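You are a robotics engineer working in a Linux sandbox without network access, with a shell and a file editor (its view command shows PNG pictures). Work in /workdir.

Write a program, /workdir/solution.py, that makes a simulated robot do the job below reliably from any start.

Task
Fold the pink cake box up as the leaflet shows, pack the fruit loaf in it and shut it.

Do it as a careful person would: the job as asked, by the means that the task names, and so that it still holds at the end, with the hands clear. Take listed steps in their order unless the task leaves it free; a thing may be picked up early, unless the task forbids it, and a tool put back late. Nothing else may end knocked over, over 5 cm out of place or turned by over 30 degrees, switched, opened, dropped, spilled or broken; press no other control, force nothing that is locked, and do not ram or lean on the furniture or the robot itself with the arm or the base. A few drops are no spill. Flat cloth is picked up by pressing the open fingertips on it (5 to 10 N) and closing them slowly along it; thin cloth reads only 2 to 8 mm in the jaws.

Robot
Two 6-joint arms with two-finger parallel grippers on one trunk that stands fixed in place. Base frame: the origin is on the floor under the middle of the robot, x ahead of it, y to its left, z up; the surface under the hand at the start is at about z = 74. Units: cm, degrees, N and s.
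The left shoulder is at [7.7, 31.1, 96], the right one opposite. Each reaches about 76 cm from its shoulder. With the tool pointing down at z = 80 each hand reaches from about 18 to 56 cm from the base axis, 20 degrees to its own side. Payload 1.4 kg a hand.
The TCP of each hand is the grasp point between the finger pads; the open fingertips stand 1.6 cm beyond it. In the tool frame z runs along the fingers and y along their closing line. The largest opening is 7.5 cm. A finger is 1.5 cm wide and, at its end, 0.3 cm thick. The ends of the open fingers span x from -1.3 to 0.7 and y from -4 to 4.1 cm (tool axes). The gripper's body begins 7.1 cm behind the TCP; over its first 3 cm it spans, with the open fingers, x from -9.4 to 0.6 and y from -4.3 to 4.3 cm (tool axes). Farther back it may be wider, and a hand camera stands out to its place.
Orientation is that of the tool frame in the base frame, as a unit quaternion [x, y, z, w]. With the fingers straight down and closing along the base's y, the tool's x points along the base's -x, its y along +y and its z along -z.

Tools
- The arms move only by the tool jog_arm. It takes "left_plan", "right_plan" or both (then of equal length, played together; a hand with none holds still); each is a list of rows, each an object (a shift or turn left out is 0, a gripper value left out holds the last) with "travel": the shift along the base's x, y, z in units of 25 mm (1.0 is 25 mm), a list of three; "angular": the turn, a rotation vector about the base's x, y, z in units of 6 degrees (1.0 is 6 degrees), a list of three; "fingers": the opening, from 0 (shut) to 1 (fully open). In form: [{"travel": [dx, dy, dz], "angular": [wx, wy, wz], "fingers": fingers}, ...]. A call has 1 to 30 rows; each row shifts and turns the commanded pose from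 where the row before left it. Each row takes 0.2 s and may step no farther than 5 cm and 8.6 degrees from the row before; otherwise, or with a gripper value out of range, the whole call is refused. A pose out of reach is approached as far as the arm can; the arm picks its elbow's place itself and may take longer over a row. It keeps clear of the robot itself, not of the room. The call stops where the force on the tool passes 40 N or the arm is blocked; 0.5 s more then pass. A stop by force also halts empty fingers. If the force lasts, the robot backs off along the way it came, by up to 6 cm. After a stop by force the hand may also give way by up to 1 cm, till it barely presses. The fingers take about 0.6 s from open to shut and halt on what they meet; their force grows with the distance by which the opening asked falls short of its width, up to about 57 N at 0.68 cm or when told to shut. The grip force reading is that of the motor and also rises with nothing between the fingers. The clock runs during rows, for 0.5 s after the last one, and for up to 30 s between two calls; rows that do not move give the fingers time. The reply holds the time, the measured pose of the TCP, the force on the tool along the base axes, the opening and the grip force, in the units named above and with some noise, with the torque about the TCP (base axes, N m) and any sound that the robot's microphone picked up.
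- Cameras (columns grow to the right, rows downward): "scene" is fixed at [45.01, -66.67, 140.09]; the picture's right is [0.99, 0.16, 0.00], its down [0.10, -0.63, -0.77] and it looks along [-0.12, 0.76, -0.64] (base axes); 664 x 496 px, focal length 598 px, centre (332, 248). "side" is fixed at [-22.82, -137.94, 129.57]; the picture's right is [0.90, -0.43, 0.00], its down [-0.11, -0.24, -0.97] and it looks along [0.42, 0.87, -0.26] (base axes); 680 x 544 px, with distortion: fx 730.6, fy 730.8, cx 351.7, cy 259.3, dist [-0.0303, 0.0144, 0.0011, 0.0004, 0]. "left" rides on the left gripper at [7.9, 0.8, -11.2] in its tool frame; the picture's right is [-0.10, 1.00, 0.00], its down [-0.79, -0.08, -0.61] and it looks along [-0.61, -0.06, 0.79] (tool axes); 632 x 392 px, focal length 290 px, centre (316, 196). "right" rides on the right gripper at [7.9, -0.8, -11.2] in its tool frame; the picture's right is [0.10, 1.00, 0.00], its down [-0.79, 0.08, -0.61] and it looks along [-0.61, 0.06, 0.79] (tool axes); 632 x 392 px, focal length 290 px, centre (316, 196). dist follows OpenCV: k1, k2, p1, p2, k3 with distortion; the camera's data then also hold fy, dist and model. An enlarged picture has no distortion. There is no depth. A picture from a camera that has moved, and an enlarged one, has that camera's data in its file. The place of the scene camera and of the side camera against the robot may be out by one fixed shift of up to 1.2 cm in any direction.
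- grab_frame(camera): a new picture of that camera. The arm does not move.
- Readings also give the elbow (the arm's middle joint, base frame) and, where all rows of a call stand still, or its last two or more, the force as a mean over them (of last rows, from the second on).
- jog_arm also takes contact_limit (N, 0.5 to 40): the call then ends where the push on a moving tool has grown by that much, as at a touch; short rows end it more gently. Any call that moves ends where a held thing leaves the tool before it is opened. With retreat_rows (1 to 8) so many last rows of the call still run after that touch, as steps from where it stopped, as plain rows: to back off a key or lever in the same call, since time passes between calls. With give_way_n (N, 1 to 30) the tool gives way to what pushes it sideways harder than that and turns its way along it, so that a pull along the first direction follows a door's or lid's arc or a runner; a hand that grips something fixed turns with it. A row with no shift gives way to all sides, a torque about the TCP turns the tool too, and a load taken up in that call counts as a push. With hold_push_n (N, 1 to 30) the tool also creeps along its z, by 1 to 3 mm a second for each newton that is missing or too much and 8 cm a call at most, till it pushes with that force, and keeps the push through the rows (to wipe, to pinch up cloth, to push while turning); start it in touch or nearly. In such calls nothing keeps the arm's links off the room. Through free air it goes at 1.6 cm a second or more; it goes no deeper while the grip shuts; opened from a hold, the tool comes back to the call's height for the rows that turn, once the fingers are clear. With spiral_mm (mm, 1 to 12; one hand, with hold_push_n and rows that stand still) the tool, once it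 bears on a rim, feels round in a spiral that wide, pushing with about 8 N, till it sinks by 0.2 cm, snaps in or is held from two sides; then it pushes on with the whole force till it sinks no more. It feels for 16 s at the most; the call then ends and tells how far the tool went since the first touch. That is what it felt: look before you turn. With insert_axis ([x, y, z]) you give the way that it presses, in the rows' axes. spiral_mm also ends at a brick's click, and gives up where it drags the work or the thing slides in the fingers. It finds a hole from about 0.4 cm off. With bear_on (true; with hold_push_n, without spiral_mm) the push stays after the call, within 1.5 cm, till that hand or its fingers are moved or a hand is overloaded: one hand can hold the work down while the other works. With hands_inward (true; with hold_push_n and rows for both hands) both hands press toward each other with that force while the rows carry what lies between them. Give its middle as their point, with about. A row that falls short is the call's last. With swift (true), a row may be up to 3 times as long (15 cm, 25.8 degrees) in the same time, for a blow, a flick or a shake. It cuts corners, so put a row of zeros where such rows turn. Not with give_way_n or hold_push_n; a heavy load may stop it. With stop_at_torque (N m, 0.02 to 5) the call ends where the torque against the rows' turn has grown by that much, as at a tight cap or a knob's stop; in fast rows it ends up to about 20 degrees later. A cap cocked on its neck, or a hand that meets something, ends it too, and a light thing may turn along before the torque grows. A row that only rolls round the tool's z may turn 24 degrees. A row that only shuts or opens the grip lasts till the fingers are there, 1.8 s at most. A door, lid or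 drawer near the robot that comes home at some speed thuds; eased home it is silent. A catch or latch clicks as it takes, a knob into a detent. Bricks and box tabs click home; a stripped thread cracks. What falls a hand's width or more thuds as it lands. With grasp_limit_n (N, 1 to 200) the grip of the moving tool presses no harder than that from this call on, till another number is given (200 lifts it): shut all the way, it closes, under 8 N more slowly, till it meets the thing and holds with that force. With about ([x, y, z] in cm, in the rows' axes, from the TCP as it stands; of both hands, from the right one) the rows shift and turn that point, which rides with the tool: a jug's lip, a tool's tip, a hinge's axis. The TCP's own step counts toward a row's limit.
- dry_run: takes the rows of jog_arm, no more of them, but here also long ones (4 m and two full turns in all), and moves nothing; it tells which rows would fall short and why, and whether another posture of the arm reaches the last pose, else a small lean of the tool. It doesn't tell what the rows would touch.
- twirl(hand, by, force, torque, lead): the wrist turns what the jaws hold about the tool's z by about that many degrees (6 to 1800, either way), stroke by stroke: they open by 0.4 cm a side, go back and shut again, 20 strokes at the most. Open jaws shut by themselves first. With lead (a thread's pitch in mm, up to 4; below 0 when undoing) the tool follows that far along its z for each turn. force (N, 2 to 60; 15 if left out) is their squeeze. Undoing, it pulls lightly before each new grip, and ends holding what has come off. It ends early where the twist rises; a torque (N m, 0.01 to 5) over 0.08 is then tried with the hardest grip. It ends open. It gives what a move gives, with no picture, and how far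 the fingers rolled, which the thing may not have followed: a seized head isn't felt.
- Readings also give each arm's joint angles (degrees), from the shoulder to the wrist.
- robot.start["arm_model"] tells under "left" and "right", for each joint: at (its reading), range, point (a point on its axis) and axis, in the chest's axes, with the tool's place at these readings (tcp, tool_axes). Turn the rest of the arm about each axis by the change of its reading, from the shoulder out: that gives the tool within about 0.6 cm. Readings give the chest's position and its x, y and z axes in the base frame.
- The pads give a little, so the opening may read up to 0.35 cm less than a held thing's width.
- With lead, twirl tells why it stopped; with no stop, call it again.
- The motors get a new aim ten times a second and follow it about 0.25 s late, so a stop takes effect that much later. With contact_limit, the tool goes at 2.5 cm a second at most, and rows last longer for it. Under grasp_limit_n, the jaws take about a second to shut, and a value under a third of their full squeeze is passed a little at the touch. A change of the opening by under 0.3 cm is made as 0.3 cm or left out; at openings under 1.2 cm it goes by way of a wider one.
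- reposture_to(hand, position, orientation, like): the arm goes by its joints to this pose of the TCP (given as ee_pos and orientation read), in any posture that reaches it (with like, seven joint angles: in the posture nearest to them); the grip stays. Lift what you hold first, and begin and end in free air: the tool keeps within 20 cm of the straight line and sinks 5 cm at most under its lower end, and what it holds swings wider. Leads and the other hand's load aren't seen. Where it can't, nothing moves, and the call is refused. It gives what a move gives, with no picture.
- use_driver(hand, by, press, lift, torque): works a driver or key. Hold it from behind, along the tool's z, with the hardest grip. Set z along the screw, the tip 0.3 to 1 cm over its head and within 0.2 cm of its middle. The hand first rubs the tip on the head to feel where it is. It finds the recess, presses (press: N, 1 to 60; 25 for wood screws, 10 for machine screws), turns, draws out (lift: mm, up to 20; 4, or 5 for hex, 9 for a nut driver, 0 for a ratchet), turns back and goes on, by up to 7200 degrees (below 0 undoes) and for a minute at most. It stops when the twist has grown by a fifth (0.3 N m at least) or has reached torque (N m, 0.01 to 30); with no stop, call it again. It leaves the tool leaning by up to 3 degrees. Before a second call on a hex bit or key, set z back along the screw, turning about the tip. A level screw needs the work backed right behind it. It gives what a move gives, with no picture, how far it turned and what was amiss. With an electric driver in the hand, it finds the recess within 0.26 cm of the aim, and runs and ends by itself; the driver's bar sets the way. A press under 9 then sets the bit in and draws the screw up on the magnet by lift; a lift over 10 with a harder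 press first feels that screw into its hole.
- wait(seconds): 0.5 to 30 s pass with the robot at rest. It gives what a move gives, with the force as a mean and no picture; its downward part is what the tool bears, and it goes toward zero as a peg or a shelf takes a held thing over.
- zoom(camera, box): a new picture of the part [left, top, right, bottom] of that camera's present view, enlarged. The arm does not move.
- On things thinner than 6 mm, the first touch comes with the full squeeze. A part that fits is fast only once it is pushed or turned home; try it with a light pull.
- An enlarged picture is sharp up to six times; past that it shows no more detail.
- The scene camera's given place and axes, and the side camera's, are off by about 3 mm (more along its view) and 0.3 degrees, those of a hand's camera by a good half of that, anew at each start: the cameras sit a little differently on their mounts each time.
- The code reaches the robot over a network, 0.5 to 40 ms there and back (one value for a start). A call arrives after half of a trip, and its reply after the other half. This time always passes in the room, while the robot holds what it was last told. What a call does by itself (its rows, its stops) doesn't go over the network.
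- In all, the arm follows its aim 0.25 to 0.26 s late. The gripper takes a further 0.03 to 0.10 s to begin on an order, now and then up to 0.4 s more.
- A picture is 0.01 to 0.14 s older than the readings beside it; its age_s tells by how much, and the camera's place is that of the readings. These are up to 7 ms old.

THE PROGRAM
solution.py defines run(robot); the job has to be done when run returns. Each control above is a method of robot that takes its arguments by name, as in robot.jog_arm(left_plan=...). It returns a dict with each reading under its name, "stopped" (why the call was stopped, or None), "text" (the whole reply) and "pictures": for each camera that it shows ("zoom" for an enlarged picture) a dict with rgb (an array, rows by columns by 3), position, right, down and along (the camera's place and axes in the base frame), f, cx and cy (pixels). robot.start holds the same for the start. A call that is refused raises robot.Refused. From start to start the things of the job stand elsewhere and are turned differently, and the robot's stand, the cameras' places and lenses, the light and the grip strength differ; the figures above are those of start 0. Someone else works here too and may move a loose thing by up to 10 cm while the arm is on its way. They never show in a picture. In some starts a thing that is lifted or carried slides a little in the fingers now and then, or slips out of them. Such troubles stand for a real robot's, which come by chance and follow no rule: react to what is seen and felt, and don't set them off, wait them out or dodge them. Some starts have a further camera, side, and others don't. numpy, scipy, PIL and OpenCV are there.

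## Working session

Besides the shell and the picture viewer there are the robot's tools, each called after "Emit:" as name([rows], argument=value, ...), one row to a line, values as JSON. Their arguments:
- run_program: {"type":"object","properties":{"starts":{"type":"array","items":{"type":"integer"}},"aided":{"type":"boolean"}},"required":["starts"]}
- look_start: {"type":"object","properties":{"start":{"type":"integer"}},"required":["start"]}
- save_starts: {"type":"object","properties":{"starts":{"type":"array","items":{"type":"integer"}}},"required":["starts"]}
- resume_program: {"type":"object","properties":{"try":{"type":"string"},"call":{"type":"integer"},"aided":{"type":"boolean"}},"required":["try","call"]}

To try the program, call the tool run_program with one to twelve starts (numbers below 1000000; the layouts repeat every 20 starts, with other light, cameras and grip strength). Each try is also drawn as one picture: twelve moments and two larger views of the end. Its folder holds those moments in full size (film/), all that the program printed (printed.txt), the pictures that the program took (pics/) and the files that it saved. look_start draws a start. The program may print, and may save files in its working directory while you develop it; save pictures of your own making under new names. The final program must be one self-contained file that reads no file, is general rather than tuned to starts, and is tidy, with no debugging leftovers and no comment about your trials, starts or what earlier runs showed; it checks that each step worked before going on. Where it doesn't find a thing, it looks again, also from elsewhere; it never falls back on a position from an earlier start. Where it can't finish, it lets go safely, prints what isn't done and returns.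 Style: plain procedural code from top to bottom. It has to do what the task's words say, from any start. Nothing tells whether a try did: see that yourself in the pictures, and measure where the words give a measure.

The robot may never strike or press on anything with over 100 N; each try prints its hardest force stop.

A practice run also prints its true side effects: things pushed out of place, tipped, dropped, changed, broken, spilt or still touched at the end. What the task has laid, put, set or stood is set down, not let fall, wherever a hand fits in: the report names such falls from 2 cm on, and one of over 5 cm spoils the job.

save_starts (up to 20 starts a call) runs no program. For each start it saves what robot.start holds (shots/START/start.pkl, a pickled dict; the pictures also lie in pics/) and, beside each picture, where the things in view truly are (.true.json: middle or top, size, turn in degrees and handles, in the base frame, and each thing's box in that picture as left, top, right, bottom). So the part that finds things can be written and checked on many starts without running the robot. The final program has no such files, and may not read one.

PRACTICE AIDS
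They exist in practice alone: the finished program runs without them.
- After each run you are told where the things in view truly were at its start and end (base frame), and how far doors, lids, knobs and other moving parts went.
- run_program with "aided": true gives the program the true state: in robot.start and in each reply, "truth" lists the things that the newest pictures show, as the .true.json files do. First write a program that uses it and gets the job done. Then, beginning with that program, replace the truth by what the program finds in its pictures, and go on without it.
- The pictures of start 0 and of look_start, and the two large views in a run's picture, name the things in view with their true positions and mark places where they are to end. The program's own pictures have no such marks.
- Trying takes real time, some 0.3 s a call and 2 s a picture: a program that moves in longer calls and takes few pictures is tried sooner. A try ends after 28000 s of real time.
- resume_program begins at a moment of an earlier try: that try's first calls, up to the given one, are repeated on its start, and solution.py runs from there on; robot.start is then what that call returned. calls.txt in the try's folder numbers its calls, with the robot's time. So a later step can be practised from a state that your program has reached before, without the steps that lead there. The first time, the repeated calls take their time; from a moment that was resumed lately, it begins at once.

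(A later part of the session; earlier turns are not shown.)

```bash
cd /workdir && wc -l src/*.py && sed -n 330,760p src/task.py
```

```text
  130 src/dev.py
  177 src/est.py
  148 src/find.py
   91 src/kin.py
   96 src/model.py
  243 src/move.py
  109 src/see.py
  817 src/task.py
 1811 total
def roll_front():
    """Pushes the front wall upright, then rolls the inner wall over with one finger while the other backs the wall.
    The finger pushes close to the two creases, so that the strip between them bends over first."""
    def roll(a, top, r, lean, force):
        y = -5.15 + 0.68 * sin(top) + r * sin(a) - CARD / 2 * cos(a)
        z = 5.44 + 0.68 * cos(top) + r * cos(a) + CARD / 2 * sin(a)
        width = (y + 5.3) / cos(lean) + np.interp(a, [90, 135], [1, 0])
        move({'right': pusher(y, z, width, lean)}, 2, width={'right': width},
             push={'right': force * box()[:3, :3] @ [0, max(0, cos(a)), -sin(a)]})
        expect(4, front=90, top=top, inner=a - top)

    def spot(z):
        return hand_at([-3, 2.9, z], 180, 35, 95)
    travel({'left': spot(7), 'right': pusher(-18, 8)}, 10, width={'left': 0, 'right': 0})
    look('left', 'right', front=(0, 70))
    require(angle('front') > 14, 'the front wall stays flat')
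    move({'left': spot(1.5), 'right': pusher(-17, 2.5)}, 8, free=True)
    press('left', spot(0.25), 20)
    move({'right': [pusher(-5.15 - r * cos(a), r * sin(a)) for a, r in ((22, 8), (50, 7.6), (70, 7.5), (91, 7.5))]}, 6)
    for step in ((30, 19, 2.4, 40, 10), (55, 44, 2.4, 36, 10), (80, 69, 2.5, 32, 10), (100, 87, 2.6, 28, 12)):
        roll(*step)
    let_go('left', 1)
    move({'left': [hand_at([-3, 7, 7], 180, 33, 95), hand_at([-3, 16, 10], 180)]}, free=True)
    for step in ((118, 88, 2.6, 18, 13), (135, 88, 2.7, 8, 11), (150, 88, 3.2, 0, 8), (152, 88, 4.3, 0, 6), (155, 88, 5.3, 0, 5)):
        roll(*step)
    move({'right': pusher(-3.3, 0.3, 3.0, 0)}, 2, width={'right': 3.0}, push={'right': 6 * DOWN})
    require(tip('right')[2] < 2, 'the inner wall does not roll over')


def lock_front():
    """Squeezes the double wall gently and strokes it down, so that the tabs find their slots, then presses on its top;
    again till both tabs have clicked."""
    for _ in range(4):
        if tip('right')[2] > 2:
            travel({'right': on_wall(7.5)}, 7.5, width={'right': 5})
            move({'right': [on_wall(3), on_wall(0.3)]}, 6, width={'right': [5, 3]}, free=True)
        move({'right': on_wall(1.8)}, 2, width={'right': 2.0})
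        for width in (1.65, 1.3, 0.95):
            grip(2, right=width)
        move({'right': on_wall(1.0)}, 2, push={'right': 5 * DOWN})
        for width in (0.6, 1.3, 3):
            grip(2, right=width)
        expect(3, front=90, top=80, inner=100, sideL=89, sideR=89, fearL=90, fearR=90)
        loosen((0.5, 2))
        move({'right': on_wall(7.5)}, 6, free=True)
        grip(right=0)
        look('right')
        press('right', on_wall(5.7), 20)
        move({'right': [on_wall(5.7), on_wall(7.5), on_wall(7.5)]}, 8, width={'right': [0, 0, 3]})
        if S['clicks'] >= 2:
            expect(1, front=90, top=89, inner=91)
            return
    raise Failed('the tabs do not click into their slots')


def fold_front():
    if angle('front') <= 14:
        crease_front()
    turn_to_front()
    if angle('front') < 75 or S['clicks'] < 2 and angle('top') + angle('inner') < 150:
        roll_front()
    lock_front()


def fold_back_ear(s):
    """Pushes a back ear round with the left fingertips, well past square: one that juts out would jam the back wall."""
    name, path = named('bear', s), []
    if angle(name) > 85:
        return
    hold_front(FOR_BACK_EAR[s])
    for a in np.linspace(angle(name) - 22, 170 + 5 * (angle(name) > 75), 10):
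        along, normal = np.array([-sin(a), cos(a)]), np.array([cos(a), sin(a)])
        p = np.array([7.65, 4.82]) + np.interp(a, [0, 150], [4.3, 3.2]) * along + [1.5, 0.5] * normal
        path.append(hand_at([s * p[0], p[1], 3.8], 180, 52, 100.5 + 5.5 * s))
    travel({'left': path[0]}, 7.5, width={'left': 0})
    move({'left': path}, 6)
    settle('left', 'right')
    wait(8)
    move({'left': path[:2:-1] + [raised(path[3], 4)]}, 8)
    settle('right')
    expect(6, **{name: 90})
    loosen((0.5, 1.5))
    look('left', 'right', **{name: (-40, 120)})
    require(angle(name) > 85, 'the ear stays at %.0f degrees' % angle(name))


def above_lid():
    return hand_at([-7.5, 12, 21], 180, 17, 105)


def survey_lid(**ranges):
    travel({'left': above_lid()}, 20, width={'left': 7.5})
    look('left', 'right', **ranges)


def raise_back():
    """Tips the tray up by its front wall, so that the left hand gets under the lid and can push the back wall upright."""
    def behind(tip_by, a, r):
        return hand_at(apply(np.linalg.inv(box()) @ tipped(tip_by), [-2, 5.15 + r * cos(a), r * sin(a)]), 180, 55, 111)
    if angle('back') > 32:
        return
    hold_front(FOR_BACK)
    hold = np.linalg.inv(box()) @ S['aim']['right']
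    travel({'left': hand_at([-2, 14, 8], 180, 55, 111)}, 8, width={'left': 0})
    move({'left': hand_at([-2, 27, 8], 180, 55, 111)}, 18, free=True)
    move({'right': [tipped(t) @ hold for t in (0, 10, 20, 30, 38)]}, 8, free=True)
    steps = ((38, -22, 19), (38, -8, 16), (28, 14, 16), (14, 36, 15.5), (0, 60, 14), (0, 75, 11), (0, 88, 9), (0, 97, 9))
    move({'right': [tipped(t) @ hold for t, _, _ in steps], 'left': [behind(*step) for step in steps]}, 8)
    wait(8)
    move({'left': [behind(0, 70, 11), behind(0, 40, 15), behind(0, 25, 20)]}, 8)
    grip(right=3)
    move({'right': on_wall(8)}, 8, free=True)
    expect(5, back=47)
    loosen((0.5, 2), lid=2)
    survey_lid(back=(0, 70), lid=(0, 70))
    require(angle('back') > 32, 'the back wall stays at %.0f degrees' % angle('back'))


def fold_wing(s):
    """Grips a wing's front edge and rolls it far over, so that it springs back to square."""
    name = named('wing', s)

    def at(back, wing, y=16.3):
        F = panel_frames(box(), {'back': back, 'lid': angle('lid'), name: wing})[name]
        return hand_at([3.3, 0, CARD / 2], 180, 5, 0, frame=F @ pose([[s, 0, 0], [0, 0, 1], [0, -s, 0]], [7.22 * s, y, 0]))
    if angle(name) > 85:
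        return
    hold_front(FOR_WING[s])
    first, last = max(angle(name), 12), 158 if angle(name) < 40 else 164
    travel({'left': at(angle('back'), first, 23)}, 20, width={'left': 5})
    look('left', 'right')
    back = angle('back')
    move({'left': [at(back, first, 23), at(back, first)]}, 6, free=True)
    pinch_card('left', 'the wing')
    move({'left': [at(back - 3, a) for a in np.linspace(first, last, 14)[1:]]}, 6)
    wait(8)
    move({'left': [at(back - 3, a) for a in np.linspace(last, 92, 6)[1:]]}, 6)
    grip(left=3)
    move({'left': at(back - 3, 92, 24)}, 8, free=True)
    expect(5, flap=-5, **{name: 92})
    loosen((0.3, 1), back=4)
    survey_lid(back=(20, 60), **{name: (0, 110)})
    require(angle(name) > 85, 'the wing stays at %.0f degrees' % angle(name))


def fold_flap():
    """Grips the flap and folds it just past square: it has to keep its spring, which holds the lid shut."""
    def at(back, flap, r=1.3):
        F = panel_frames(box(), {'back': back, 'lid': angle('lid'), 'flap': flap})['flap']
        return hand_at([-1, 0, r + CARD / 2], 180, 12, 180, frame=F @ pose(turn([1, 0, 0], -90), [0, 19.8, 0]))
    if angle('flap') > 48:
        return
    hold_front(FOR_LID)
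    first = max(angle('flap'), 0)
    travel({'left': at(angle('back'), first, 6.5)}, 18, width={'left': 6})
    look('left', 'right')
    back = angle('back')
    move({'left': [at(back, first, 6.5), at(back, first)]}, 6, free=True)
    pinch_card('left', 'the flap')
    leave_front()
    move({'left': [at(*p) for p in np.linspace((back, first), (24, 113), 10)[1:]]}, 6)
    wait(8)
    move({'left': [at(*p) for p in np.linspace((24, 113), (back, 66), 5)[1:]]}, 6)
    grip(left=3)
    move({'left': at(back, 66, 7)}, 8, free=True)
    expect(5, flap=65)
    loosen((1, 3), back=3)
    travel({'left': above_lid()}, 20, width={'left': 7.5})
    travel({'right': on_wall(10)}, 10)
    look('left', 'right', back=(20, 60), flap=(0, 90))
    require(angle('flap') > 48, 'the flap stays at %.0f degrees' % angle('flap'))


def on_lid(back, lid, y, z, slant, finger, tilt):
    """The left hand's pose with one fingertip at a place (y, z) in the lid's frame. The fingers slant against the lid,
    and the hand tilts toward the robot."""
    F, ref = panel_frames(box(), {'back': back, 'lid': lid})['lid'], TIP + [0.6, finger, 0]
    return hand_at([0, y, z], 180, 90 + slant, 90, ref, F) @ hinge(ref, [0, 1, 0], -tilt)


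def on_flap(back, lid, flap, r, tilt, slant=90.0):
    """The pose of the left hand, opened to JAWS, with one fingertip on the flap, r from its crease, and the other on the
    lid, or off it where the slant is limited."""
    y, z = 19.8 + r * cos(flap) + CARD / 2 * sin(flap), CARD / 2 * (1 - cos(flap)) + r * sin(flap)
    return on_lid(back, lid, y, z, min(slant, np.degrees(np.arccos(z / JAWS))), -JAWS / 2, tilt)


def watching():
    """Where the right hand's camera sees the box from the front, clear of the left hand."""
    return hand_at([-3, -16.5, 5], 183, 48, -87)


def shut_lid():
    """Takes the corner of lid and flap between the open fingers, bends the flap in, brings it down inside the front wall
    and presses the lid home. The flap is bent as little as will do, since only its spring holds the lid shut;
    the right camera follows the box, which may slide meanwhile."""
    def bring(turned, flap, r):
        back = min(np.interp(turned, [back0 + lid0, 90 + 1.3 * lid0], [back0, 90]), np.interp(turned, [136, 145], [90, 86]))
        force, along = np.interp(flap, [65, 112], [0.8, 3]), min(turned, 118)
        move({'left': on_flap(back, turned - back, flap, r, tilt, 0.4 * turned + 5)}, 4,
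             push={'left': box()[:3, 1:3] @ [-force * cos(along), -force * sin(along)]})
        expect(6, back=back, lid=turned - back, flap=flap)
        if turned > 130:
            settle('left', within=0.2)
        else:
            loosen((0.2, 1))
            attempt(look, 'right')
    if angle('back') + angle('lid') > 172:
        return
    require(angle('lid') < 40, 'the lid has sprung open, and its wings now catch on the back ears')
    if not is_at(FOR_LID, 1.5):
        hold_front(FOR_LID)
        leave_front()
    tilt = next((t for t in range(15, 30, 2) if reaches('left', on_flap(86, 66, 111, 3.3, t - 3))), 30)
    travel({'right': watching()}, 10, width={'right': 7.5})
    if angle('lid') < 15:
        survey_lid()
        travel({'left': raised(on_flap(86, 66, 111, 3.3, tilt), 1)}, 18)
        look('left', 'right')
    survey_lid()
    back0, lid0, flap0 = angle('back'), angle('lid'), angle('flap')
    travel({'left': on_flap(back0, lid0, flap0 - 45, 4.8, tilt, 22)}, 18, width={'left': JAWS})
    move({'left': on_flap(back0, lid0, flap0 - 4, 3.6, tilt, 0.4 * (back0 + lid0) + 5)}, 4, free=True)
    for turned in (56, 66, 78, 92, 107, 122):
        if turned > back0 + lid0 + 5:
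            bring(turned, min(flap0 + 1.3 * (turned - back0 - lid0), 95), 3.6)
    for more in (0, 8, 16):
        for turned, flap, r in ((136, 103, 3.6), (145, 113, 3.6), (152, 114, 3.3), (159, 114, 2.8)):
            bring(turned, flap + more, r)
        if tool('left')[2, 3] - S['aim']['left'][2, 3] < 0.6:
            break
    else:
        raise Failed('the flap stands on the front wall')
    path = [on_lid(88, turned - 88, 14.7, 0, slant, 3.5, tilt) for turned, slant in ((163, 70), (165, 86), (173, 95), (182, 104))]
    # The shut lid may stop the arm; the look afterwards tells whether the press has worked.
    attempt(move, {'left': path}, 3, width={'left': 7}, push={'left': np.outer([3, 3.5, 6, 10], DOWN)}, ref=TIP + [0.6, 3.5, 0])
    wait(8)
    let_go('left', 9)
    expect(3, back=88, lid=92, flap=88)
    loosen((0.6, 2))
    survey_lid(back=(20, 92), lid=(0, 96))
    require(angle('back') + angle('lid') > 172, 'the lid does not stay shut')


# ---------------------------------------------------------------- the loaf

PARKING = (50.0, -25.5, 180.0)
OVER_WALLS = 8.6
# Below these shares of loaf_seat the loaf has slid in the fingers, or has swung round in them.
SLID, SWUNG = 0.88, 0.5


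def find_loaf():
    """Where the loaf lies (x, y, yaw), by the camera that shows it best; the hands look about for it if none does."""
    for x, y in ((None, None), (33, -18), (28, -2), (30, -32), (42, -24)):
        if x:
            travel({'right': over(x, y, 17), 'left': aside('left')}, 17)
        seen = [see_loaf(grab(name)) for name in S['robot'].start['pictures'] if name != 'left' or x]
        seen = min(filter(None, seen), key=lambda s: s[3], default=None)
        if seen and seen[3] < 5:
            return seen[:3]
    raise Failed('the loaf is not to be seen')


def loaf_frame(x, y, yaw, z=0.0):
    return pose(turn([0, 0, 1], yaw), [x, y, TABLE + CARD / 2 + z])


def take_loaf(x, y, yaw):
    """Goes down over the loaf in steps, with a look after each, and afresh if it no longer lies between the open fingers;
    then grips it lightly across its middle. Far out the hand leans, along the loaf only, so that the pads stay upright.
    Returns where the loaf lies and the hand's pose in that frame."""
    for _ in range(6):
        home = swing('right', x, y) + 180
        yaw = home + (yaw - home + 90) % 180 - 90
        holds = [hand_at([0.1, 0, 0.6 + 0.01 * lean], 0, lean, frame=pose(p=[0, 0, CARD / 2])) for lean in range(0, 40, 5)]
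        hold = next((H for H in holds if reaches('right', *(loaf_frame(x, y, yaw, z) @ H for z in (0, 9)))), holds[-1])
        travel({'right': loaf_frame(x, y, yaw, 7) @ hold}, 8.5, width={'right': 7.5})
        settle('right')
        for z in (3, 1.7, 0):
            seen = see_loaf(grab('right')) or (x, y, yaw, 9)
            spin = (seen[2] - yaw + 90) % 180 - 90
            if np.hypot(seen[0] - x, seen[1] - y) + abs(spin) / 10 > 1.5 or seen[3] > 4:
                break
            x, y, yaw = seen[0], seen[1], yaw + spin
            move({'right': loaf_frame(x, y, yaw, z) @ hold}, 6, free=True)
            require(tool('right')[2, 3] - S['aim']['right'][2, 3] < 1.2, 'the fingers stand on something')
        else:
            settle('right')
            grip(9, right=0, grasp_limit_n=3.5)
            S['resting place'], S['as gripped'] = S['aim']['right'], loaf_between_fingers()
            holding_loaf()
            return (x, y, yaw), hold
        move({'right': loaf_frame(x, y, yaw, 7) @ hold}, 8, free=True)
        x, y, yaw = find_loaf()
    raise Failed('the loaf is not seen clearly')


def holding_loaf():
    S['loaded'] = 3 < opening('right') < 5.8
    require(S['loaded'], 'the loaf is not in the fingers')


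def loaf_between_fingers():
    """Where the crust shows in the middle fifth of the right hand's picture."""
    return np.array_split(loaf_top(grab('right')), 5, axis=1)[2] > 0


def loaf_seat():
    """What share of the loaf's top still shows where it did when it was gripped."""
    holding_loaf()
    return (loaf_between_fingers() & S['as gripped']).sum() / max(S['as gripped'].sum(), 1)


def put_loaf(T, width):
    holding_loaf()
    move({'right': T}, 5, free=True)
    grip(4, right=width, grasp_limit_n=200)
    S['loaded'] = False
    move({'right': raised(T, 8)}, 7, free=True)


def lift_loaf_over(T):
    """Takes the loaf up, higher than the walls, and across till it is above a pose."""
    here, above = S['aim']['right'], raised(T, OVER_WALLS)
    move({'right': [raised(here, above[2, 3] - here[2, 3]), above]}, 8, free=True)


def put_loaf_back():
    """Sets the loaf down where it last was low over the table. If it has swung round in the fingers and hangs,
    its lower end is set on the table first and it is drawn level."""
    T = S['resting place']
    if np.linalg.norm(S['aim']['right'][:3, 3] - T[:3, 3]) > 3:
        if loaf_seat() < SWUNG:
            arc = [raised(pose(p=[*(-back * T[:2, 0]), 0]) @ T, dz) for back, dz in ((8.5, 5), (4, 4.8), (1.5, 3))]
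            lift_loaf_over(arc[0])
            move({'right': arc}, 5, free=True)
        else:
            lift_loaf_over(T)
    put_loaf(raised(T, 0.1), 7.5)


def park_loaf():
    """Sets the loaf down at the far right, clear of the folding."""
    place = find_loaf()
    if np.hypot(place[0] - PARKING[0], place[1] - PARKING[1]) < 2.5:
        return
    (x, y, yaw), hold = take_loaf(*place)
    move({'right': [loaf_frame(x, y, yaw, 1.3) @ hold, loaf_frame(*PARKING, 1.3) @ hold]}, 8, free=True)
    put_loaf(loaf_frame(*PARKING, 0.1) @ hold, 7.5)
    seen = see_loaf(grab('right'))
    require(seen and np.hypot(seen[0] - PARKING[0], seen[1] - PARKING[1]) < 3, 'the loaf is not where it was put')


def loaf_is_in():
    travel({'right': hand_at([0, 0, 9.5], 180)}, 9, width={'right': 7.5})
    seen = see_loaf(look('right')[0], CARD)
    if not seen:
        return False
    x, y, _ = apply(np.linalg.inv(box()), [*seen[:2], TABLE])
    return abs(x) < 2.3 and abs(y) < 2.2 and seen[3] < 4


def box_has_moved():
    """Looks at the box with all cameras while the loaf is in the fingers, and searches for it if it is not there."""
    before, views = S['x'][:3].copy(), [grab(name) for name in S['robot'].start['pictures']]
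    require(agreement(views, S['x']) > 0.55 or locate_box(views), 'the box is not to be seen')
    holding_loaf()
    return not is_at(before, 1.2)


def pack_loaf():
    """Carries the loaf low to the box, lifts it over the front wall and lowers it inside, with a look after each step.
    First the box is drawn away from a loaf that lies too near it for a finger, and brought back if it is out of place."""
    def at(y, z):
        return loaf_frame(*apply(box(), [0, y, 0])[:2], S['x'][2] + 180, z) @ hold

    def step(T):
        move({'right': T}, 7, free=True)
        return not box_has_moved()
    travel({'left': aside('left')}, 19)
    if S['again'] and loaf_is_in():
        return
    place = find_loaf()
    across, along, _ = apply(np.linalg.inv(box()), [*place[:2], TABLE])
    if abs(across) < 14 and -10.5 < along < -4:
        hold_front((*apply(box(), [0, 4, 0])[:2], S['x'][2]))
        leave_front()
    if not is_at(FOR_LID, 6):
        park_loaf()
        hold_front(FOR_LID)
        leave_front()
        place = find_loaf()
    (x, y, yaw), hold = take_loaf(*place)
    step(loaf_frame(x, y, yaw, 1.5) @ hold)
    if apply(np.linalg.inv(box()), [x, y, TABLE])[1] < -13:
        step(at(-12, 1.5))
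        S['resting place'] = raised(S['aim']['right'], -1.5)
    require(loaf_seat() > SLID, 'the loaf has slid in the fingers')
    for _ in range(4):
        lift_loaf_over(at(0.1, 0))
        require(loaf_seat() > SWUNG, 'the loaf has swung round in the fingers')
        if not box_has_moved() and step(at(0.1, 5)) and step(at(0.1, 0.4)):
            break
    else:
        raise Failed('the box does not stay in its place')
    put_loaf(at(0.1, 0.4), 5.7)
    require(loaf_is_in(), 'the loaf does not lie in the box')


# ---------------------------------------------------------------- the job

def clear_hands():
    """Sets down what is carried, opens the fingers and draws both hands back."""
    for hand in HANDS:
        take_over(hand)
    if S['loaded'] and attempt(put_loaf_back) and S['loaded']:
        drop = max(0.0, apply(tool('right'), TIP)[2] - TABLE - 1.2)
        attempt(move, {'right': raised(S['aim']['right'], -drop)}, 3, contact_limit=10)
        S['loaded'] = False
    attempt(grip, 4, grasp_limit_n=200, **{h: min(opening(h) + 2, 7.5) for h in HANDS})
    for hand in HANDS:
        for shift in (-3 * S['aim'][hand][:3, 2], -3 * S['aim'][hand][:3, 2], -4 * DOWN, -4 * DOWN):
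            if apply(S['aim'][hand], TIP)[2] < TABLE + 17:
                attempt(move, {hand: pose(p=shift) @ S['aim'][hand]}, 8)
        attempt(anchor, hand)


def attempt(action, *arguments, **options):
    """Does an action; returns what went wrong, or None."""
    try:
```

```bash
cd /workdir && sed -n 760,817p src/task.py && ls runs/123_start156/pics | grep png | tail -75 | tr '\n' ' '; cat src/dev.py
```

```text
    try:
        action(*arguments, **options)
    except (Failed, S['robot'].Refused, np.linalg.LinAlgError) as trouble:
        return str(trouble) or 'the robot refused'


def begin():
    """Finds how the cameras sit on the hands, and where the blank lies."""
    pictures = S['robot'].start['pictures']
    for hand in HANDS:
        calibrate_mount(hand, pictures[hand])
    find_box([view_of(name, pic) for name, pic in pictures.items()])
    for hand in HANDS:
        S['aim'][hand] = tool(hand)


# What each step is called, what does it, and the creases that it moves with the ranges that they may then be in.
STEPS = [('find the blank', begin, (), {}),
         ('put the loaf aside', park_loaf, (), {}),
         ('place the blank', place_blank, (), {}),
         ('fold the right side up', fold_side, (1,), {'sideR': (0, 110)}),
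         ('fold the left side up', fold_side, (-1,), {'sideL': (0, 110)}),
         ('turn the right front ear in', fold_front_ear, (1,), {'fearR': (-40, 110)}),
         ('turn the left front ear in', fold_front_ear, (-1,), {'fearL': (-40, 110)}),
         ('fold and lock the front wall', fold_front, (), {'front': (0, 92), 'top': (0, 92), 'inner': (0, 112)}),
         ('turn the left back ear in', fold_back_ear, (-1,), {'bearL': (-40, 120)}),
         ('turn the right back ear in', fold_back_ear, (1,), {'bearR': (-40, 120)}),
         ('fold the back wall up', raise_back, (), {'back': (0, 70), 'lid': (0, 70)}),
         ('fold the left wing in', fold_wing, (-1,), {'back': (20, 60), 'wingL': (0, 110)}),
         ('fold the right wing in', fold_wing, (1,), {'back': (20, 60), 'wingR': (0, 110)}),
         ('fold the flap in', fold_flap, (), {'back': (20, 60), 'flap': (-12, 90)}),
         ('pack the loaf', pack_loaf, (), {}),
         ('shut the lid', shut_lid, (), {'back': (20, 92), 'lid': (0, 96), 'flap': (20, 100)})]


def do_step(action, arguments, ranges):
    """Does a step, with a fresh look and a new try when it goes wrong. Returns the last trouble, or None."""
    S['again'] = False
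    trouble = attempt(action, *arguments)
    for _ in range(4):
        if not trouble:
            break
        S['again'] = True
        clear_hands()
        trouble = attempt(find_box, **ranges) or attempt(action, *arguments)
    return trouble


def run(robot):
    start_estimate()
    start_motion(robot)
    for k, (what, *step) in enumerate(STEPS):
        trouble = do_step(*step)
        if trouble:
            clear_hands()
            print('Could not %s: %s. Not done: %s.' % (what, trouble, ', '.join(s[0] for s in STEPS[k:])))
            return
    print('The box is folded, packed and shut.')
382_right.png 390_right.png 394_left.png 395_right.png 412_left.png 413_right.png 417_scene.png 418_right.png 419_side.png 425_right.png 427_right.png 429_right.png 435_right.png 437_scene.png 438_right.png 439_left.png 440_side.png 442_scene.png 443_right.png 444_left.png 445_side.png 446_right.png 448_right.png 449_scene.png 450_right.png 451_left.png 452_side.png 454_scene.png 455_right.png 456_left.png 457_side.png 459_scene.png 460_right.png 461_left.png 462_side.png 469_right.png 475_left.png 476_right.png 480_left.png 481_right.png 484_left.png 485_right.png 492_right.png 494_right.png 496_right.png 498_right.png 500_right.png 502_right.png 526_left.png 527_right.png 538_scene.png 539_right.png 540_left.png 541_side.png 549_scene.png 550_right.png 551_left.png 552_side.png 555_right.png 564_right.png 574_left.png 575_right.png 581_right.png 583_right.png 585_right.png 611_left.png 612_right.png 623_scene.png 624_right.png 625_left.png 626_side.png 634_scene.png 635_right.png 636_left.png 637_side.png 

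# ---- dev overlay (never part of the final program)
import pickle, time, sys, os, traceback, contextlib
np.set_printoptions(precision=2, suppress=True, linewidth=200)
NAMES={'front wall':'front','wall top':'top','inner wall':'inner','back wall':'back','lid':'lid','lid flap':'flap','right side':'sideR','left side':'sideL','right lid wing':'wingR','left lid wing':'wingL','right front ear':'fearR','left front ear':'fearL','right back ear':'bearR','left back ear':'bearL'}
DEV={'n':0,'depth':0,'last':{},'box':None,'loaf':None,'truth':{},'snap':(),'views':[],'stop':99,'resume':None,'retry':True,'keep':True}
def things(): return DEV['truth']
def true_angles(): return {NAMES[n[14:]]:t['now'] for n,t in things().items() if n[14:] in NAMES and 'now' in t}
def true_box():
    t=things().get('pink cake box'); return t and np.array([*t['centre'][:2],t['yaw']])
def true_loaf():
    t=things().get('fruit loaf'); return t and np.array([*t['centre'][:2],t['yaw'],t['centre'][2]-TABLE])
def say(tag,*hands):
    r=S['reading']; a=true_angles()
    s='%s #%d t%.0f '%(tag,S['robot'].n,r['clock'])+' '.join('%s %.0f'%(k,v) for k,v in sorted(a.items()) if abs(v-DEV['last'].get(k,0))>1.5)
    DEV['last'].update({k:v for k,v in a.items() if abs(v-DEV['last'].get(k,0))>1.5})
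    if 'lock_front' in tag: s+=' <%.1f %.1f %.1f>'%(a['front'],a['top'],a['inner'])
    if DEV.get('fine'):
        t=things()['pink cake box']; e=(np.array(t['centre'])-box()[:3,3])@box()[:3,:3]
        s=s[:s.index(' t',len(tag))]+' <%.0f %.0f %.0f> e %s tilt %s'%(a['back'],a['lid'],a['flap'],e.round(2),t.get('tilt'))
    for key,now in () if DEV.get('fine') else (('box',true_box()),('loaf',true_loaf())):
        if now is not None and (DEV[key] is None or np.abs((now-DEV[key])*([1,1,0.3,1][:len(now)])).max()>0.25):
            DEV[key]=now; s+=' | %s %s'%(key,now.round(1))
    t=things().get('pink cake box')
    if t and t.get('tilt',0)>3: s+=' tilt %.0f'%t['tilt']
    for h in hands:
        A=S['aim'][h];T=tool(h)
        s+=' | %s tip %s off %s F %s w %.2f'%(h[0],tip(h).round(1),((apply(T,TIP)-apply(A,TIP))@box()[:3,:3]).round(1),(np.array(r[h+'_force'])@box()[:3,:3]).round(0),r[h+'_width'])
    print(re.sub(r'\[ ','[',re.sub(r' +',' ',s)))
def draw(view,x,scale=1):
    im=cv2.resize(view['pic']['rgb'],None,fx=scale,fy=scale,interpolation=cv2.INTER_CUBIC)
    hid=cv2.resize(view['hidden'].astype(np.uint8),im.shape[1::-1])>0
    im[hid,2]=np.minimum(im[hid,2].astype(int)+50,255)
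    R,t,ok=match_outline(view,frames(x),3)
    for r,o in zip(R,ok):
        cv2.circle(im,tuple(np.round(((r[4:6]+0.5)*scale-0.5)*4).astype(int)),5,(0,255,0) if o else (0,80,255),-1,cv2.LINE_AA,2)
    return im
def keep(tag,v,overlay=False):
    DEV['n']+=1
    cv2.imwrite('s%03d_%s.jpg'%(DEV['n'],tag),(draw(v,S['x']) if overlay else v['pic']['rgb'])[:,:,::-1])
def snap(tag,*names,radius=15):
    for n in names: keep(tag+'_'+n,_grab(n,box()[:3,3]+[0,0,3],radius))
def state(): return {k:v for k,v in S.items() if k!='robot'}
class Counted:
    def __init__(s,robot): s._r=robot; s.n=0; s.start=robot.start; s.Refused=robot.Refused; s.take(robot.start)
    def take(s,r): DEV['truth'].update({t['name']:t for t in r.get('truth',[])})
    def __getattr__(s,k):
        f=getattr(s._r,k)
        def g(**kw):
            s.n+=1
            r=f(**kw); s.take(r)
            for l in r['text'].split('\n'):
                if k in('jog_arm','wait') and not l.startswith(('head pan','left_','right_','clock','chest','left joints','right joints','truth','[','{',' ')): print('  NOTE',s.n,l[:160])
            return r
        return g
def where(depth=2):
    f=sys._getframe(depth)
    while f.f_code.co_name in ('attempt','<listcomp>','<genexpr>','<dictcomp>'): f=f.f_back
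    return '%s:%d'%(f.f_code.co_name,f.f_lineno)
def traced(f,hands):
    def g(*a,**k):
        DEV['depth']+=1
        try: return f(*a,**k)
        finally:
            DEV['depth']-=1
            if not DEV['depth']: say(' %s %s'%(f.__name__[0],where()),*hands(a,k))
    return g
move=traced(move,lambda a,k:a[0]); travel=traced(travel,lambda a,k:()); grip=traced(grip,lambda a,k:[h for h in k if h in HANDS]); wait=traced(wait,lambda a,k:()); settle=traced(settle,lambda a,k:a)
_grab,_look,_locate,_see_loaf,_attempt=grab,look,locate_box,see_loaf,attempt
def grab(*a,**k):
    v=_grab(*a,**k); DEV['views'].append(v); return v
def report(tag,views,before,extra):
    b=true_box(); t=true_angles(); e=S['x'][:3]-b if b is not None else np.zeros(3); e[2]=wrap(e[2])
    print('LOOK %d %s #%d agree %s err %s '%(DEV['n']+1,tag,S['robot'].n,' '.join('%d/%d'%tally([v],S['x']) for v in views),e.round(1))+' '.join('%s %.0f/%.0f'%(k,angle(k),v) for k,v in sorted(t.items()) if abs(angle(k)-v)>3.5),'cpu %.1f'%(time.process_time()-DEV['t0']))
    if DEV['keep']:
        pickle.dump({'tag':tag,'before':before,'extra':extra,'truth':(b,t),'arm':S['arm'],'views':[{**{k:v[k] for k in ('name','read','basis') if k in v},'pic':{**v['pic'],'rgb':cv2.imencode('.jpg',v['pic']['rgb'],[1,95,cv2.IMWRITE_JPEG_SAMPLING_FACTOR,cv2.IMWRITE_JPEG_SAMPLING_FACTOR_444])[1]}} for v in views]},open('l%03d.pkl'%(DEV['n']+1),'wb'))
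    for v in views: keep(tag.split(':')[0]+'_'+v['name'],v,True)
def look(*a,**k):
    DEV['views']=[]; before=S['x'].copy(),S['P'].copy(); DEV['t0']=time.process_time(); tag=where()
    try: return _look(*a,**k)
    finally: report(tag,DEV['views'],before,k)
def locate_box(views,**k):
    before=S['x'].copy(),S['P'].copy(); DEV['t0']=time.process_time()
    ok=_locate(views,**k); report('locate:%s'%ok,views,before,k or None); return ok
def see_loaf(view,*a):
    s=_see_loaf(view,*a); t=true_loaf()
    print('LOAF',DEV['n']+1,view['name'],s and np.round(s,1),'err',s and t is not None and np.round([s[0]-t[0],s[1]-t[1],(s[2]-t[2]+90)%180-90],1)); keep('loaf_'+view['name'],view)
    return s
def attempt(action,*a,**k):
    trouble=_attempt(action,*a,**k)
    if trouble:
        print('TROUBLE',action.__name__,a if action.__name__ not in('move','grip') else '',trouble,'#%d'%S['robot'].n)
        if not DEV['retry']: snap('trouble',*[n for n in S['robot'].start['pictures'] if n!='scene']); raise SystemExit
    return trouble
def checkpoint(name):
    pickle.dump((state(),S['robot'].n,S['robot'].start,{k:DEV[k] for k in ('truth','last')}),open('cp_%s.pkl'%name,'wb'))
def restore(robot,path):
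    s,robot.n,robot.start,d=pickle.load(open(path,'rb')); S.update(s); DEV.update(d); S['robot']=robot
def main(robot):
    first=0
    if DEV['resume']:
        path,first=glob_one(robot.start); restore(robot,path)
    else:
        start_estimate(); start_motion(robot)
    for k,(what,*step) in enumerate(STEPS):
        if k<first: continue
        if k>=DEV['stop']: checkpoint(k); print('STOP %d #%d t%.0f'%(k,robot.n,S['reading']['clock'])); break
        checkpoint(k); print('STEP %d %s #%d t%.0f'%(k,what,robot.n,S['reading']['clock']))
        trouble=do_step(*step)
        if trouble:
            clear_hands(); print('GAVE UP',what,trouble); break
    else: print('FINISHED')
    print('END',' '.join('%s %.0f'%kv for kv in sorted(true_angles().items())),'box',true_box(),'loaf',true_loaf(),'t%.0f'%S['reading']['clock'])
def glob_one(start):
    import glob
    best=None
    for log in [f for n in np.atleast_1d(DEV['resume']) for f in glob.glob('/workdir/runs/%03d_*/log.txt'%n)]:
        for m in re.finditer(r'^(?:STEP|STOP) (\d+) .*?t(\d+)$',open(log).read(),re.M):
            if abs(int(m[2])-start['clock'])<6:
                path=log.replace('log.txt','cp_%s.pkl'%m[1]); r=pickle.load(open(path,'rb'))[0]['reading']
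                d=sum(np.abs(np.array(r[h+'_ee_pos'])-start[h+'_ee_pos']).sum() for h in HANDS)+0.001*abs(r['clock']-start['clock'])
                if best is None or d<best[0]: best=d,path,int(m[1])
    print('RESUME',best)
    return best[1:]
def run(robot):
    with open('log.txt','w',buffering=1) as f, contextlib.redirect_stdout(f):
        try: main(Counted(robot))
        except SystemExit: pass
        except Exception: print(traceback.format_exc()[-1200:])
```

```bash
cd /workdir && cat src/move.py src/est.py
```

```text
# ---------------------------------------------------------------- moving the arms

TIP = np.array([0.0, 0.0, 1.6])
STIFFNESS = np.array([80.0, 80, 80, 10, 10, 10])


class Failed(Exception):
    """A step can't be done."""


def start_motion(robot):
    r = robot.start
    S.update(robot=robot, reading=r, arm={h: load_arm(r, h) for h in HANDS}, width={h: r[h + '_width'] for h in HANDS},
             lag={h: np.array([[0.45, 1.6, 1.1, 1.1, 0.45, 0.6], [-0.45, -1.9, -1.3, -1.3, -0.45, -0.6]]) for h in HANDS},
             clicks=0, loaded=False, again=False, command={}, goal={}, aim={}, way={}, run={}, push={}, strain={})
    for h in HANDS:
        take_over(h)


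def joints(hand):
    return inverse(S['arm'][hand], read_pose(S['reading'], hand), read_joints(S['reading'], hand))[0]


def take_over(hand):
    """Starts the hand's command afresh from where it stands."""
    S['command'][hand], S['goal'][hand] = joints(hand), joints(hand)
    S['aim'][hand], S['way'][hand], S['run'][hand] = tool(hand), np.zeros(6), np.zeros(6)
    S['push'][hand], S['strain'][hand] = np.zeros(3), np.zeros(6)


def anchor(hand):
    """Tells the robot a free hand's command as a whole pose: after a stop, rows would start from a pose that isn't known."""
    T, r = forward(S['arm'][hand], S['command'][hand]), S['reading']
    S['reading'] = S['robot'].reposture_to(hand=hand, position=T[:3, 3].tolist(), like=list(r[hand + '_joint angles']),
                                           orientation=Rot.from_matrix(T[:3, :3]).as_quat().tolist())


def strain(hand, q, force, ref):
    """By how many degrees the soft joints must be led for a point of the hand to push with a force."""
    T, J, _ = forward(S['arm'][hand], q, True)
    torque = np.degrees(J[:3]).T @ force + J[3:].T @ np.cross(T[:3, :3] @ ref, force)
    return np.degrees(torque / 100 / STIFFNESS)


def solve(hand, T, q):
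    """The joint readings at which the hand truly has this pose, or None."""
    arm = S['arm'][hand]
    for _ in range(3):
        last = q
        q, miss = inverse(arm, nudged(T, -error_basis(hand, q) @ S['x'][ERROR_AT[hand]]), q)
        if np.abs(q - last).max() < 1:
            break
    room = np.minimum(q - arm['range'][:, 0], arm['range'][:, 1] - q)
    return q if miss < 0.01 and (room > [3, 3, 8, 3, 3, 3]).all() else None


def between(A, B, t):
    return pose(Rot.from_rotvec(t * rotvec(B[:3, :3] @ A[:3, :3].T), degrees=True).as_matrix() @ A[:3, :3],
                A[:3, 3] + t * (B[:3, 3] - A[:3, 3]))


def rows_between(hand, start, end, count=None):
    """The equal rows from one joint command to another; as few as the step limits allow unless a count is given."""
    A, B = forward(S['arm'][hand], start), forward(S['arm'][hand], end)
    shift, spin = B[:3, 3] - A[:3, 3], rotvec(B[:3, :3] @ A[:3, :3].T)
    n = count or int(max(np.linalg.norm(shift) / 4.8, np.linalg.norm(spin) / 8.4)) + 1
    return [{'travel': (shift / n / 2.5).tolist(), 'angular': (spin / n / 6).tolist()} for _ in range(n)]


def send(commands, widths, **options):
    """Plays joint commands ({hand: list}) and finger openings ({hand: list}) as rows.
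    The robot stops whenever card or cake leaves a grip, or a soft arm sways about its aim; then the rest is played
    and the caller checks the outcome."""
    count, done, stops = len(next(iter(commands.values()))), 0, 0
    commands = {h: commands.get(h, [S['command'][h]] * count) for h in HANDS}
    while done < count:
        rows, steps, last = {h: [] for h in HANDS}, [], dict(S['command'])
        for i in range(done, count):
            n = max(len(rows_between(h, last[h], commands[h][i])) for h in HANDS)
            if steps and len(steps) + n > 30:
                break
            for h in HANDS:
                fingers = {'fingers': float(np.clip(widths[h][i] / 7.5, 0, 1))} if h in widths else {}
                rows[h] += [{**row, **fingers} for row in rows_between(h, last[h], commands[h][i], n)]
                last[h] = commands[h][i]
            steps += [i] * n
        r = S['reading'] = S['robot'].jog_arm(left_plan=rows['left'], right_plan=rows['right'], **options)
        S['clicks'] += sum(line.count('click') for line in r['text'].splitlines() if line.startswith('heard'))
        trouble = r['stopped'] or next((k + ': ' + str(r[k]) for k in r if 'out of reach' in k), None)
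        if not trouble:
            S['command'], done = last, steps[-1] + 1
            continue
        row = re.search(r'row (\d+)', trouble)
        done = steps[min(int(row[1]), len(steps)) - 1 if row else -1]
        behind = max(np.linalg.norm(forward(S['arm'][h], commands[h][done])[:3, 3] - r[h + '_ee_pos']) for h in HANDS)
        if 'left the tool' in trouble and stops < 6 or 'was blocked;' in trouble and behind < 2.5 and not stops:
            S['command'], stops = {h: joints(h) for h in HANDS}, stops + 1
        else:
            for h in HANDS:
                take_over(h)
            raise Failed(trouble)
    S['width'].update({h: w[-1] for h, w in widths.items()})


def follow(goals, widths=None, strains=None, free=False, rest=1, **options):
    """Leads the arms through joint goals, each command ahead of its goal by the joint's friction."""
    commands, widths = {}, {h: list(w) + [w[-1]] * rest for h, w in (widths or {}).items()}
    for h, path in goals.items():
        commands[h], c = [], S['command'][h]
        for q, lead in zip(path, strains[h] if strains else np.zeros((len(path), 6))):
            d = q - S['goal'][h]
            give = d + 0.05 * (lead - S['strain'][h])
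            way = np.where(np.abs(give) > 0.01, np.sign(give), S['way'][h])
            c = np.where(way == S['way'][h], c + d - S['strain'][h], q + np.where(way > 0, *S['lag'][h])) + lead
            S['strain'][h] = lead
            S['run'][h] = np.where(way == S['way'][h], S['run'][h], 0) + np.abs(d)
            S['goal'][h], S['way'][h] = q, way
            commands[h].append(c)
        commands[h] += [c] * rest
    send(commands, widths, **options)
    for h in goals if free else ():
        lead = S['command'][h] - joints(h)
        for j in np.nonzero(S['run'][h] > 1.5)[0]:
            lag = S['lag'][h][int(S['way'][h][j] < 0)]
            lag[j] += 0.4 * np.clip(lead[j] - lag[j], -1, 1)


def move(paths, speed=12.0, width=None, push=None, ref=TIP, **options):
    """Moves the hands together along straight lines through true poses ({hand: pose or list}).
    width and push give a hand's opening, and the force that its point ref is to exert, at each pose."""
    paths = {h: [S['aim'][h]] + (p if isinstance(p, list) else [p]) for h, p in paths.items()}
    goals, widths = {h: [] for h in paths}, {h: [] for h in width or {}}
    jaws = {h: [S['width'][h]] + list(np.broadcast_to(w, len(paths[h]) - 1)) for h, w in (width or {}).items()}
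    forces = {h: np.vstack([S['push'][h], np.broadcast_to((push or {}).get(h, np.zeros(3)), (len(p) - 1, 3))])
              for h, p in paths.items()}
    strains = {h: [] for h in paths}
    for k in range(len(next(iter(paths.values()))) - 1):
        far = max(max(np.linalg.norm(p[k + 1][:3, 3] - p[k][:3, 3]) / (0.2 * speed), np.linalg.norm(forces[h][k + 1] - forces[h][k]) / 4,
                      np.linalg.norm(rotvec(p[k + 1][:3, :3] @ p[k][:3, :3].T)) / min(7.0, 1.2 * speed)) for h, p in paths.items())
        n = max(1, int(far + 0.999))
        for h, p in paths.items():
            for t in np.arange(1, n + 1) / n:
                q = solve(h, between(p[k], p[k + 1], t), goals[h][-1] if goals[h] else S['goal'][h])
                if q is None:
                    raise Failed('the %s hand does not reach %s' % (h, p[k + 1][:3, 3].round(1)))
                goals[h].append(q)
                strains[h].append(strain(h, q, forces[h][k] + t * (forces[h][k + 1] - forces[h][k]), ref))
                if h in widths:
                    widths[h].append(jaws[h][k] + t * (jaws[h][k + 1] - jaws[h][k]))
    for h, p in paths.items():
        S['aim'][h], S['push'][h] = p[-1], forces[h][-1]
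    follow(goals, widths, strains, **options)


def settle(*hands, within=0.1):
    """Corrects free hands till they are where they are meant to be."""
    for _ in range(3):
        commands = {}
        for h in hands:
            T, A = tool(h), S['aim'][h]
            if np.linalg.norm(apply(T, TIP) - apply(A, TIP)) > within or np.linalg.norm(rotvec(T[:3, :3] @ A[:3, :3].T)) > 1.2:
                q = solve(h, A, S['goal'][h])
                if q is None:
                    continue
                miss = q - joints(h)
                way = np.where(np.abs(miss) > 0.08, np.sign(miss), S['way'][h])
                c = np.where(way == S['way'][h], S['command'][h] + miss, q + np.where(way > 0, *S['lag'][h]) + S['strain'][h])
                S['goal'][h], S['way'][h], S['run'][h] = q, way, np.zeros(6)
                commands[h] = [c] * 2
        if not commands:
            return
        send(commands, {})


def grip(rest=3, **widths):
    """Sets the openings of hands that stand still. Before a hand opens, its arm stops straining."""
    options = {k: widths.pop(k) for k in list(widths) if k not in HANDS}
    slack = {h: [joints(h)] for h, w in widths.items() if w > S['width'][h]}
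    if slack:
        send(slack, {})
    for h in slack:
        S['way'][h], S['strain'][h], S['push'][h] = np.zeros(6), np.zeros(6), np.zeros(3)
    send({h: [S['command'][h]] * rest for h in widths}, {h: [w] * rest for h, w in widths.items()}, **options)


def swing(hand, x, y):
    """The azimuth from the hand's shoulder to a place."""
    foot = S['arm'][hand]['point'][0]
    return np.degrees(np.arctan2(y - foot[1], x - foot[0]))


def posture(hand, T):
    """Joint readings for a pose, whatever the arm's present posture."""
    for roll in (0, -80, 80):
        q = solve(hand, T, np.array([swing(hand, *T[:2, 3]), 30, 90, 50, 90, roll]))
        if q is not None:
            return q
    return None


def reaches(hand, *poses):
    return all(posture(hand, T) is not None for T in poses)


def travel(targets, height=8.0, width=None, speed=18.0):
    """Takes free hands up, over at a height above the table (or as high as they reach), and down to poses."""
    def lifted(hand, T):
        lift = max(0.0, TABLE + height - apply(T, TIP)[2])
        return next((raised(T, dz) for dz in np.linspace(lift, 0, 8) if reaches(hand, raised(T, dz + 0.3))), T)
    for h, T in targets.items():
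        if not reaches(h, T):
            raise Failed('the %s hand does not reach %s' % (h, T[:3, 3].round(1)))
    move({h: lifted(h, S['aim'][h]) for h in targets}, speed, free=True)
    above = {h: lifted(h, T) for h, T in targets.items()}
    ends = {h: posture(h, T) for h, T in above.items()}
    n = int(max(np.abs((q - S['goal'][h]) / [4, 4, 5, 6, 6, 7]).max() for h, q in ends.items())) + 1
    follow({h: np.linspace(S['goal'][h], q, n + 1)[1:] for h, q in ends.items()},
           {h: np.linspace(S['width'][h], w, n + 1)[1:] for h, w in (width or {}).items()}, free=True)
    S['aim'].update(above)
    if any(not np.allclose(above[h], T) for h, T in targets.items()):
        move(targets, min(speed, 10), free=True)


def wait(seconds):
    S['reading'] = S['robot'].wait(seconds=seconds)


def hand_at(point, facing, lean=0.0, toward=0.0, ref=TIP, frame=None):
    """The tool pose, in the box's frame, with its point ref at the given point (z from the table), its camera side
    turned to the azimuth facing, and its body leaning by lean degrees to the azimuth toward."""
    R = turn([-np.sin(np.radians(toward)), np.cos(np.radians(toward)), 0], lean) @ turn([0, 0, 1], facing) @ np.diag([1.0, -1, -1])
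    return (box() if frame is None else frame) @ pose(R, np.asarray(point, float) - [0, 0, CARD / 2] - R @ ref)


def raised(T, dz):
    return pose(p=[0, 0, dz]) @ T


def tip(hand, ref=TIP):
    """Where a point of the hand is, in the box's frame with z from the table."""
    return apply(np.linalg.inv(box()) @ tool(hand), ref) + [0, 0, CARD / 2]


# ---------------------------------------------------------------- one estimate of box, creases, arm errors and cameras

# The program's state. S['x'] is the estimate: the box's (x, y, yaw), then the parts named below; S['P'] is its covariance.
S = {}
ANGLE_AT = {n: 3 + i for i, n in enumerate(CREASES)}
ERROR_AT = {'left': slice(17, 38), 'right': slice(38, 59)}
CAMERA_AT = {'left': slice(59, 65), 'right': slice(65, 71), 'scene': slice(71, 77), 'side': slice(77, 83)}
TIP_CORNERS = np.array([[0.62, -3.91, 1.55], [0.62, 3.91, 1.55]])


def start_estimate():
    arm = [1.5, 1.5, 1.5, 2.5, 2.5, 2.0] + [0.8] * 3 + [0.7] * 3 + [0.5] * 3 + [0.4] * 6
    sigma = [30, 30, 180] + [0.2] * 14 + arm * 2 + ([0.13] * 3 + [0.2] * 3) * 2 + ([0.8] * 3 + [0.35] * 3) * 2
    S['x'] = np.r_[38.0, 10, np.zeros(len(sigma) - 2)]
    S['P'] = np.diag(np.square(sigma))


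def loosen(box=(0, 0), **creases):
    """Lets the estimate allow for what a push may have done: the box by (cm, degrees), creases by degrees."""
    d = np.zeros(len(S['x']))
    d[:3] = box[0], box[0], box[1]
    for name, s in creases.items():
        d[ANGLE_AT[name]] = s
    S['P'] = S['P'] + np.diag(d ** 2)


def expect(spread, **creases):
    """Sets the creases to the angles that they should have now."""
    for name, a in creases.items():
        i = ANGLE_AT[name]
        S['x'][i] = a
        S['P'][i, :] = S['P'][:, i] = 0
        S['P'][i, i] = spread ** 2


def box(x=None):
    return box_frame(*(S['x'] if x is None else x)[:3])


def frames(x=None):
    x = S['x'] if x is None else x
    return panel_frames(box(x), dict(zip(CREASES, x[3:17])))


def angle(name):
    return S['x'][ANGLE_AT[name]]


def error_basis(hand, q):
    """How the arm's unknown joint offsets, sag and mounting shift and turn the tool from where it is read."""
    _, J, _ = forward(S['arm'][hand], q, True)
    return np.hstack([J, (J * J[2] * 1.9)[:, 1:4], np.eye(6), J * (q - [35, 30, 95, 50, 90, 0]) / 57])


def nudged(T, e):
    return pose(Rot.from_rotvec(e[3:], degrees=True).as_matrix() @ T[:3, :3], T[:3, 3] + e[:3])


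def tool(hand):
    """Where the hand truly is."""
    r = S['reading']
    return nudged(read_pose(r, hand), error_basis(hand, read_joints(r, hand)) @ S['x'][ERROR_AT[hand]])


def place_camera(view, x):
    """Sets the view's camera pose from the estimate; returns its pivot and how the estimate moves it."""
    name, C = view['name'], camera_pose(view['pic'])
    D = np.zeros((6, len(x)))
    if name in HANDS:
        M = view['read']
        D[:, ERROR_AT[name]] = view['basis']
        D[:3, CAMERA_AT[name]][:, :3] = D[3:, CAMERA_AT[name]][:, 3:] = M[:3, :3]
    else:
        M = C
        D[:, CAMERA_AT[name]] = np.eye(6)
    T = nudged(M, D @ x + view['jitter'])
    view['C'] = T @ np.linalg.inv(M) @ C
    return T[:3, 3], D


def view_of(name, pic):
    view = make_view(pic)
    view.update(name=name, jitter=np.zeros(6))
    if name in HANDS:
        view.update(read=read_pose(S['reading'], name), basis=error_basis(name, read_joints(S['reading'], name)))
    solid = cv2.morphologyEx((view['dark'] & ~view['mask'] | view['crust']).astype(np.uint8), cv2.MORPH_OPEN, np.ones((11, 11), np.uint8))
    view['hidden'] = cv2.dilate(solid, np.ones((9, 9), np.uint8)) > 0
    place_camera(view, S['x'])
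    return view


def observe(H, residual, noise):
    """A Kalman update of the estimate."""
    K = S['P'] @ H.T @ np.linalg.inv(H @ S['P'] @ H.T + noise ** 2 * np.eye(len(H)))
    S['x'] = S['x'] + K @ residual
    S['P'] = S['P'] - K @ H @ S['P']


def calibrate_mount(hand, pic):
    """Finds how the camera sits on the hand from where it shows the two open fingertips."""
    K = np.linalg.inv(read_pose(S['reading'], hand)) @ camera_pose(pic)
    g = cv2.GaussianBlur(pic['rgb'].astype(np.float32).max(2), (0, 0), 0.6)
    for corner, nominal in zip(TIP_CORNERS, project(pic, K, TIP_CORNERS)):
        x0, y0 = int(nominal[0]) - 14, int(nominal[1]) - 12
        sub = cv2.resize(g[y0:y0 + 34, x0:x0 + 28], None, fx=4, fy=4, interpolation=cv2.INTER_CUBIC)
        low, high = np.percentile(sub[-24:], 15), np.median(sub[:24])
        count, label, stats, _ = cv2.connectedComponentsWithStats((sub < (low + high) / 2).astype(np.uint8))
        if high - low < 35 or count < 2:
            continue
        ys, xs = np.nonzero(label == 1 + np.argmax(stats[1:, 4]))
        top = np.sort(ys)[min(6, len(ys) - 1)]
        seen = np.array([x0 + (xs[ys <= top + 12].mean() + 0.5) / 4 - 0.5, y0 + (top + 0.5) / 4 - 0.5])
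        if np.linalg.norm(seen - nominal) < 10:
            H = np.zeros((2, len(S['x'])))
            H[:, CAMERA_AT[hand]] = np.array([(project(pic, nudged(np.eye(4), 0.01 * e) @ K, corner) - nominal) / 0.01
                                              for e in np.eye(6)]).T
            observe(H, seen - nominal - H @ S['x'], 0.6)


def fit(views, x, spans):
    """Fits the estimate, from x on, to the outlines in the views. Returns it with its covariance."""
    n = len(x)
    x = x.copy()
    jitter = np.concatenate([np.repeat((0.05, 0.12) if v['name'] in HANDS else (0.01, 0.01), 3) for v in views])
    prior = np.diag(np.r_[np.zeros(n), jitter ** -2.0])
    prior[:n, :n] = np.linalg.inv(S['P'])
    for v in views:
        v['jitter'] = np.zeros(6)
        place_camera(v, x)
    for reach in spans:
        found = [match_outline(v, frames(x), reach) for v in views]
        for _ in range(3):
            F = frames(x)
            stack = np.array(list(F.values()))
            A, g = prior.copy(), prior @ np.concatenate([S['x'] - x] + [-v['jitter'] for v in views])
            for k, (v, (R, target, ok)) in enumerate(zip(views, found)):
                pivot, D = place_camera(v, x)
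                R, target, C = R[ok], target[ok], v['C']
                part, normal = R[:, 0].astype(int), R[:, 6:8]
                X = np.einsum('nij,nj->ni', stack[part, :3, :3], R[:, 1:4]) + stack[part, :3, 3]
                Q = (X - C[:3, 3]) @ C[:3, :3]
                G = v['pic']['f'] / Q[:, 2:] * np.c_[normal, -(normal * Q[:, :2]).sum(1) / Q[:, 2]] @ C[:3, :3].T
                miss = ((target - project(v['pic'], C, X)) * normal).sum(1)
                J = np.zeros((len(R), len(A)))
                J[:, n + 6 * k:n + 6 * k + 6] = twist = -np.c_[G, np.radians(np.cross(X - pivot, G))]
                J[:, :n] = twist @ D
                J[:, :3] = np.c_[G[:, :2], np.radians(np.cross(X - F['base'][:3, 3], G)[:, 2])]
                for name, i in ANGLE_AT.items():
                    T, p = F[name], PANELS[name]
                    J[:, i] = MOVED_BY[name][part] * np.radians(np.cross(X - apply(T, p['point']), G) @ (T[:3, :3] @ p['axis']))
                noise = np.hypot(0.05 * v['pic']['f'] / Q[:, 2], 0.6) + 0.4 * (reach - 3)
                w = 0.25 / (np.hypot(0.05 * v['pic']['f'] / Q[:, 2], 0.6) * noise) / (1 + (miss / noise / 1.5) ** 2) ** 2
                A += J.T @ (w[:, None] * J)
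                g += J.T @ (w * miss)
            step = np.linalg.solve(A, g)
            x += step[:n]
            for v, s in zip(views, step[n:].reshape(-1, 6)):
                v['jitter'] += s
                place_camera(v, x)
    return x, np.linalg.inv(A)[:n, :n]


def grab(name, around=None, radius=17):
    """A view from a hand camera, or from a fixed camera enlarged around a point."""
    robot = S['robot']
    if name in HANDS or around is None:
        return view_of(name, robot.grab_frame(camera=name)['pictures'][name])
    pic = robot.start['pictures'][name]
    C = camera_pose(pic)
    u, v = project(pic, C, around)
    rows, cols = pic['rgb'].shape[:2]
    h = min(radius * pic['f'] / np.linalg.norm(around - C[:3, 3]), rows / 2)
    w = h * cols / rows
    u, v = np.clip(u, w, cols - w), np.clip(v, h, rows - h)
    return view_of(name, robot.zoom(camera=name, box=[float(a) for a in (u - w, v - h, u + w, v + h)])['pictures']['zoom'])
```

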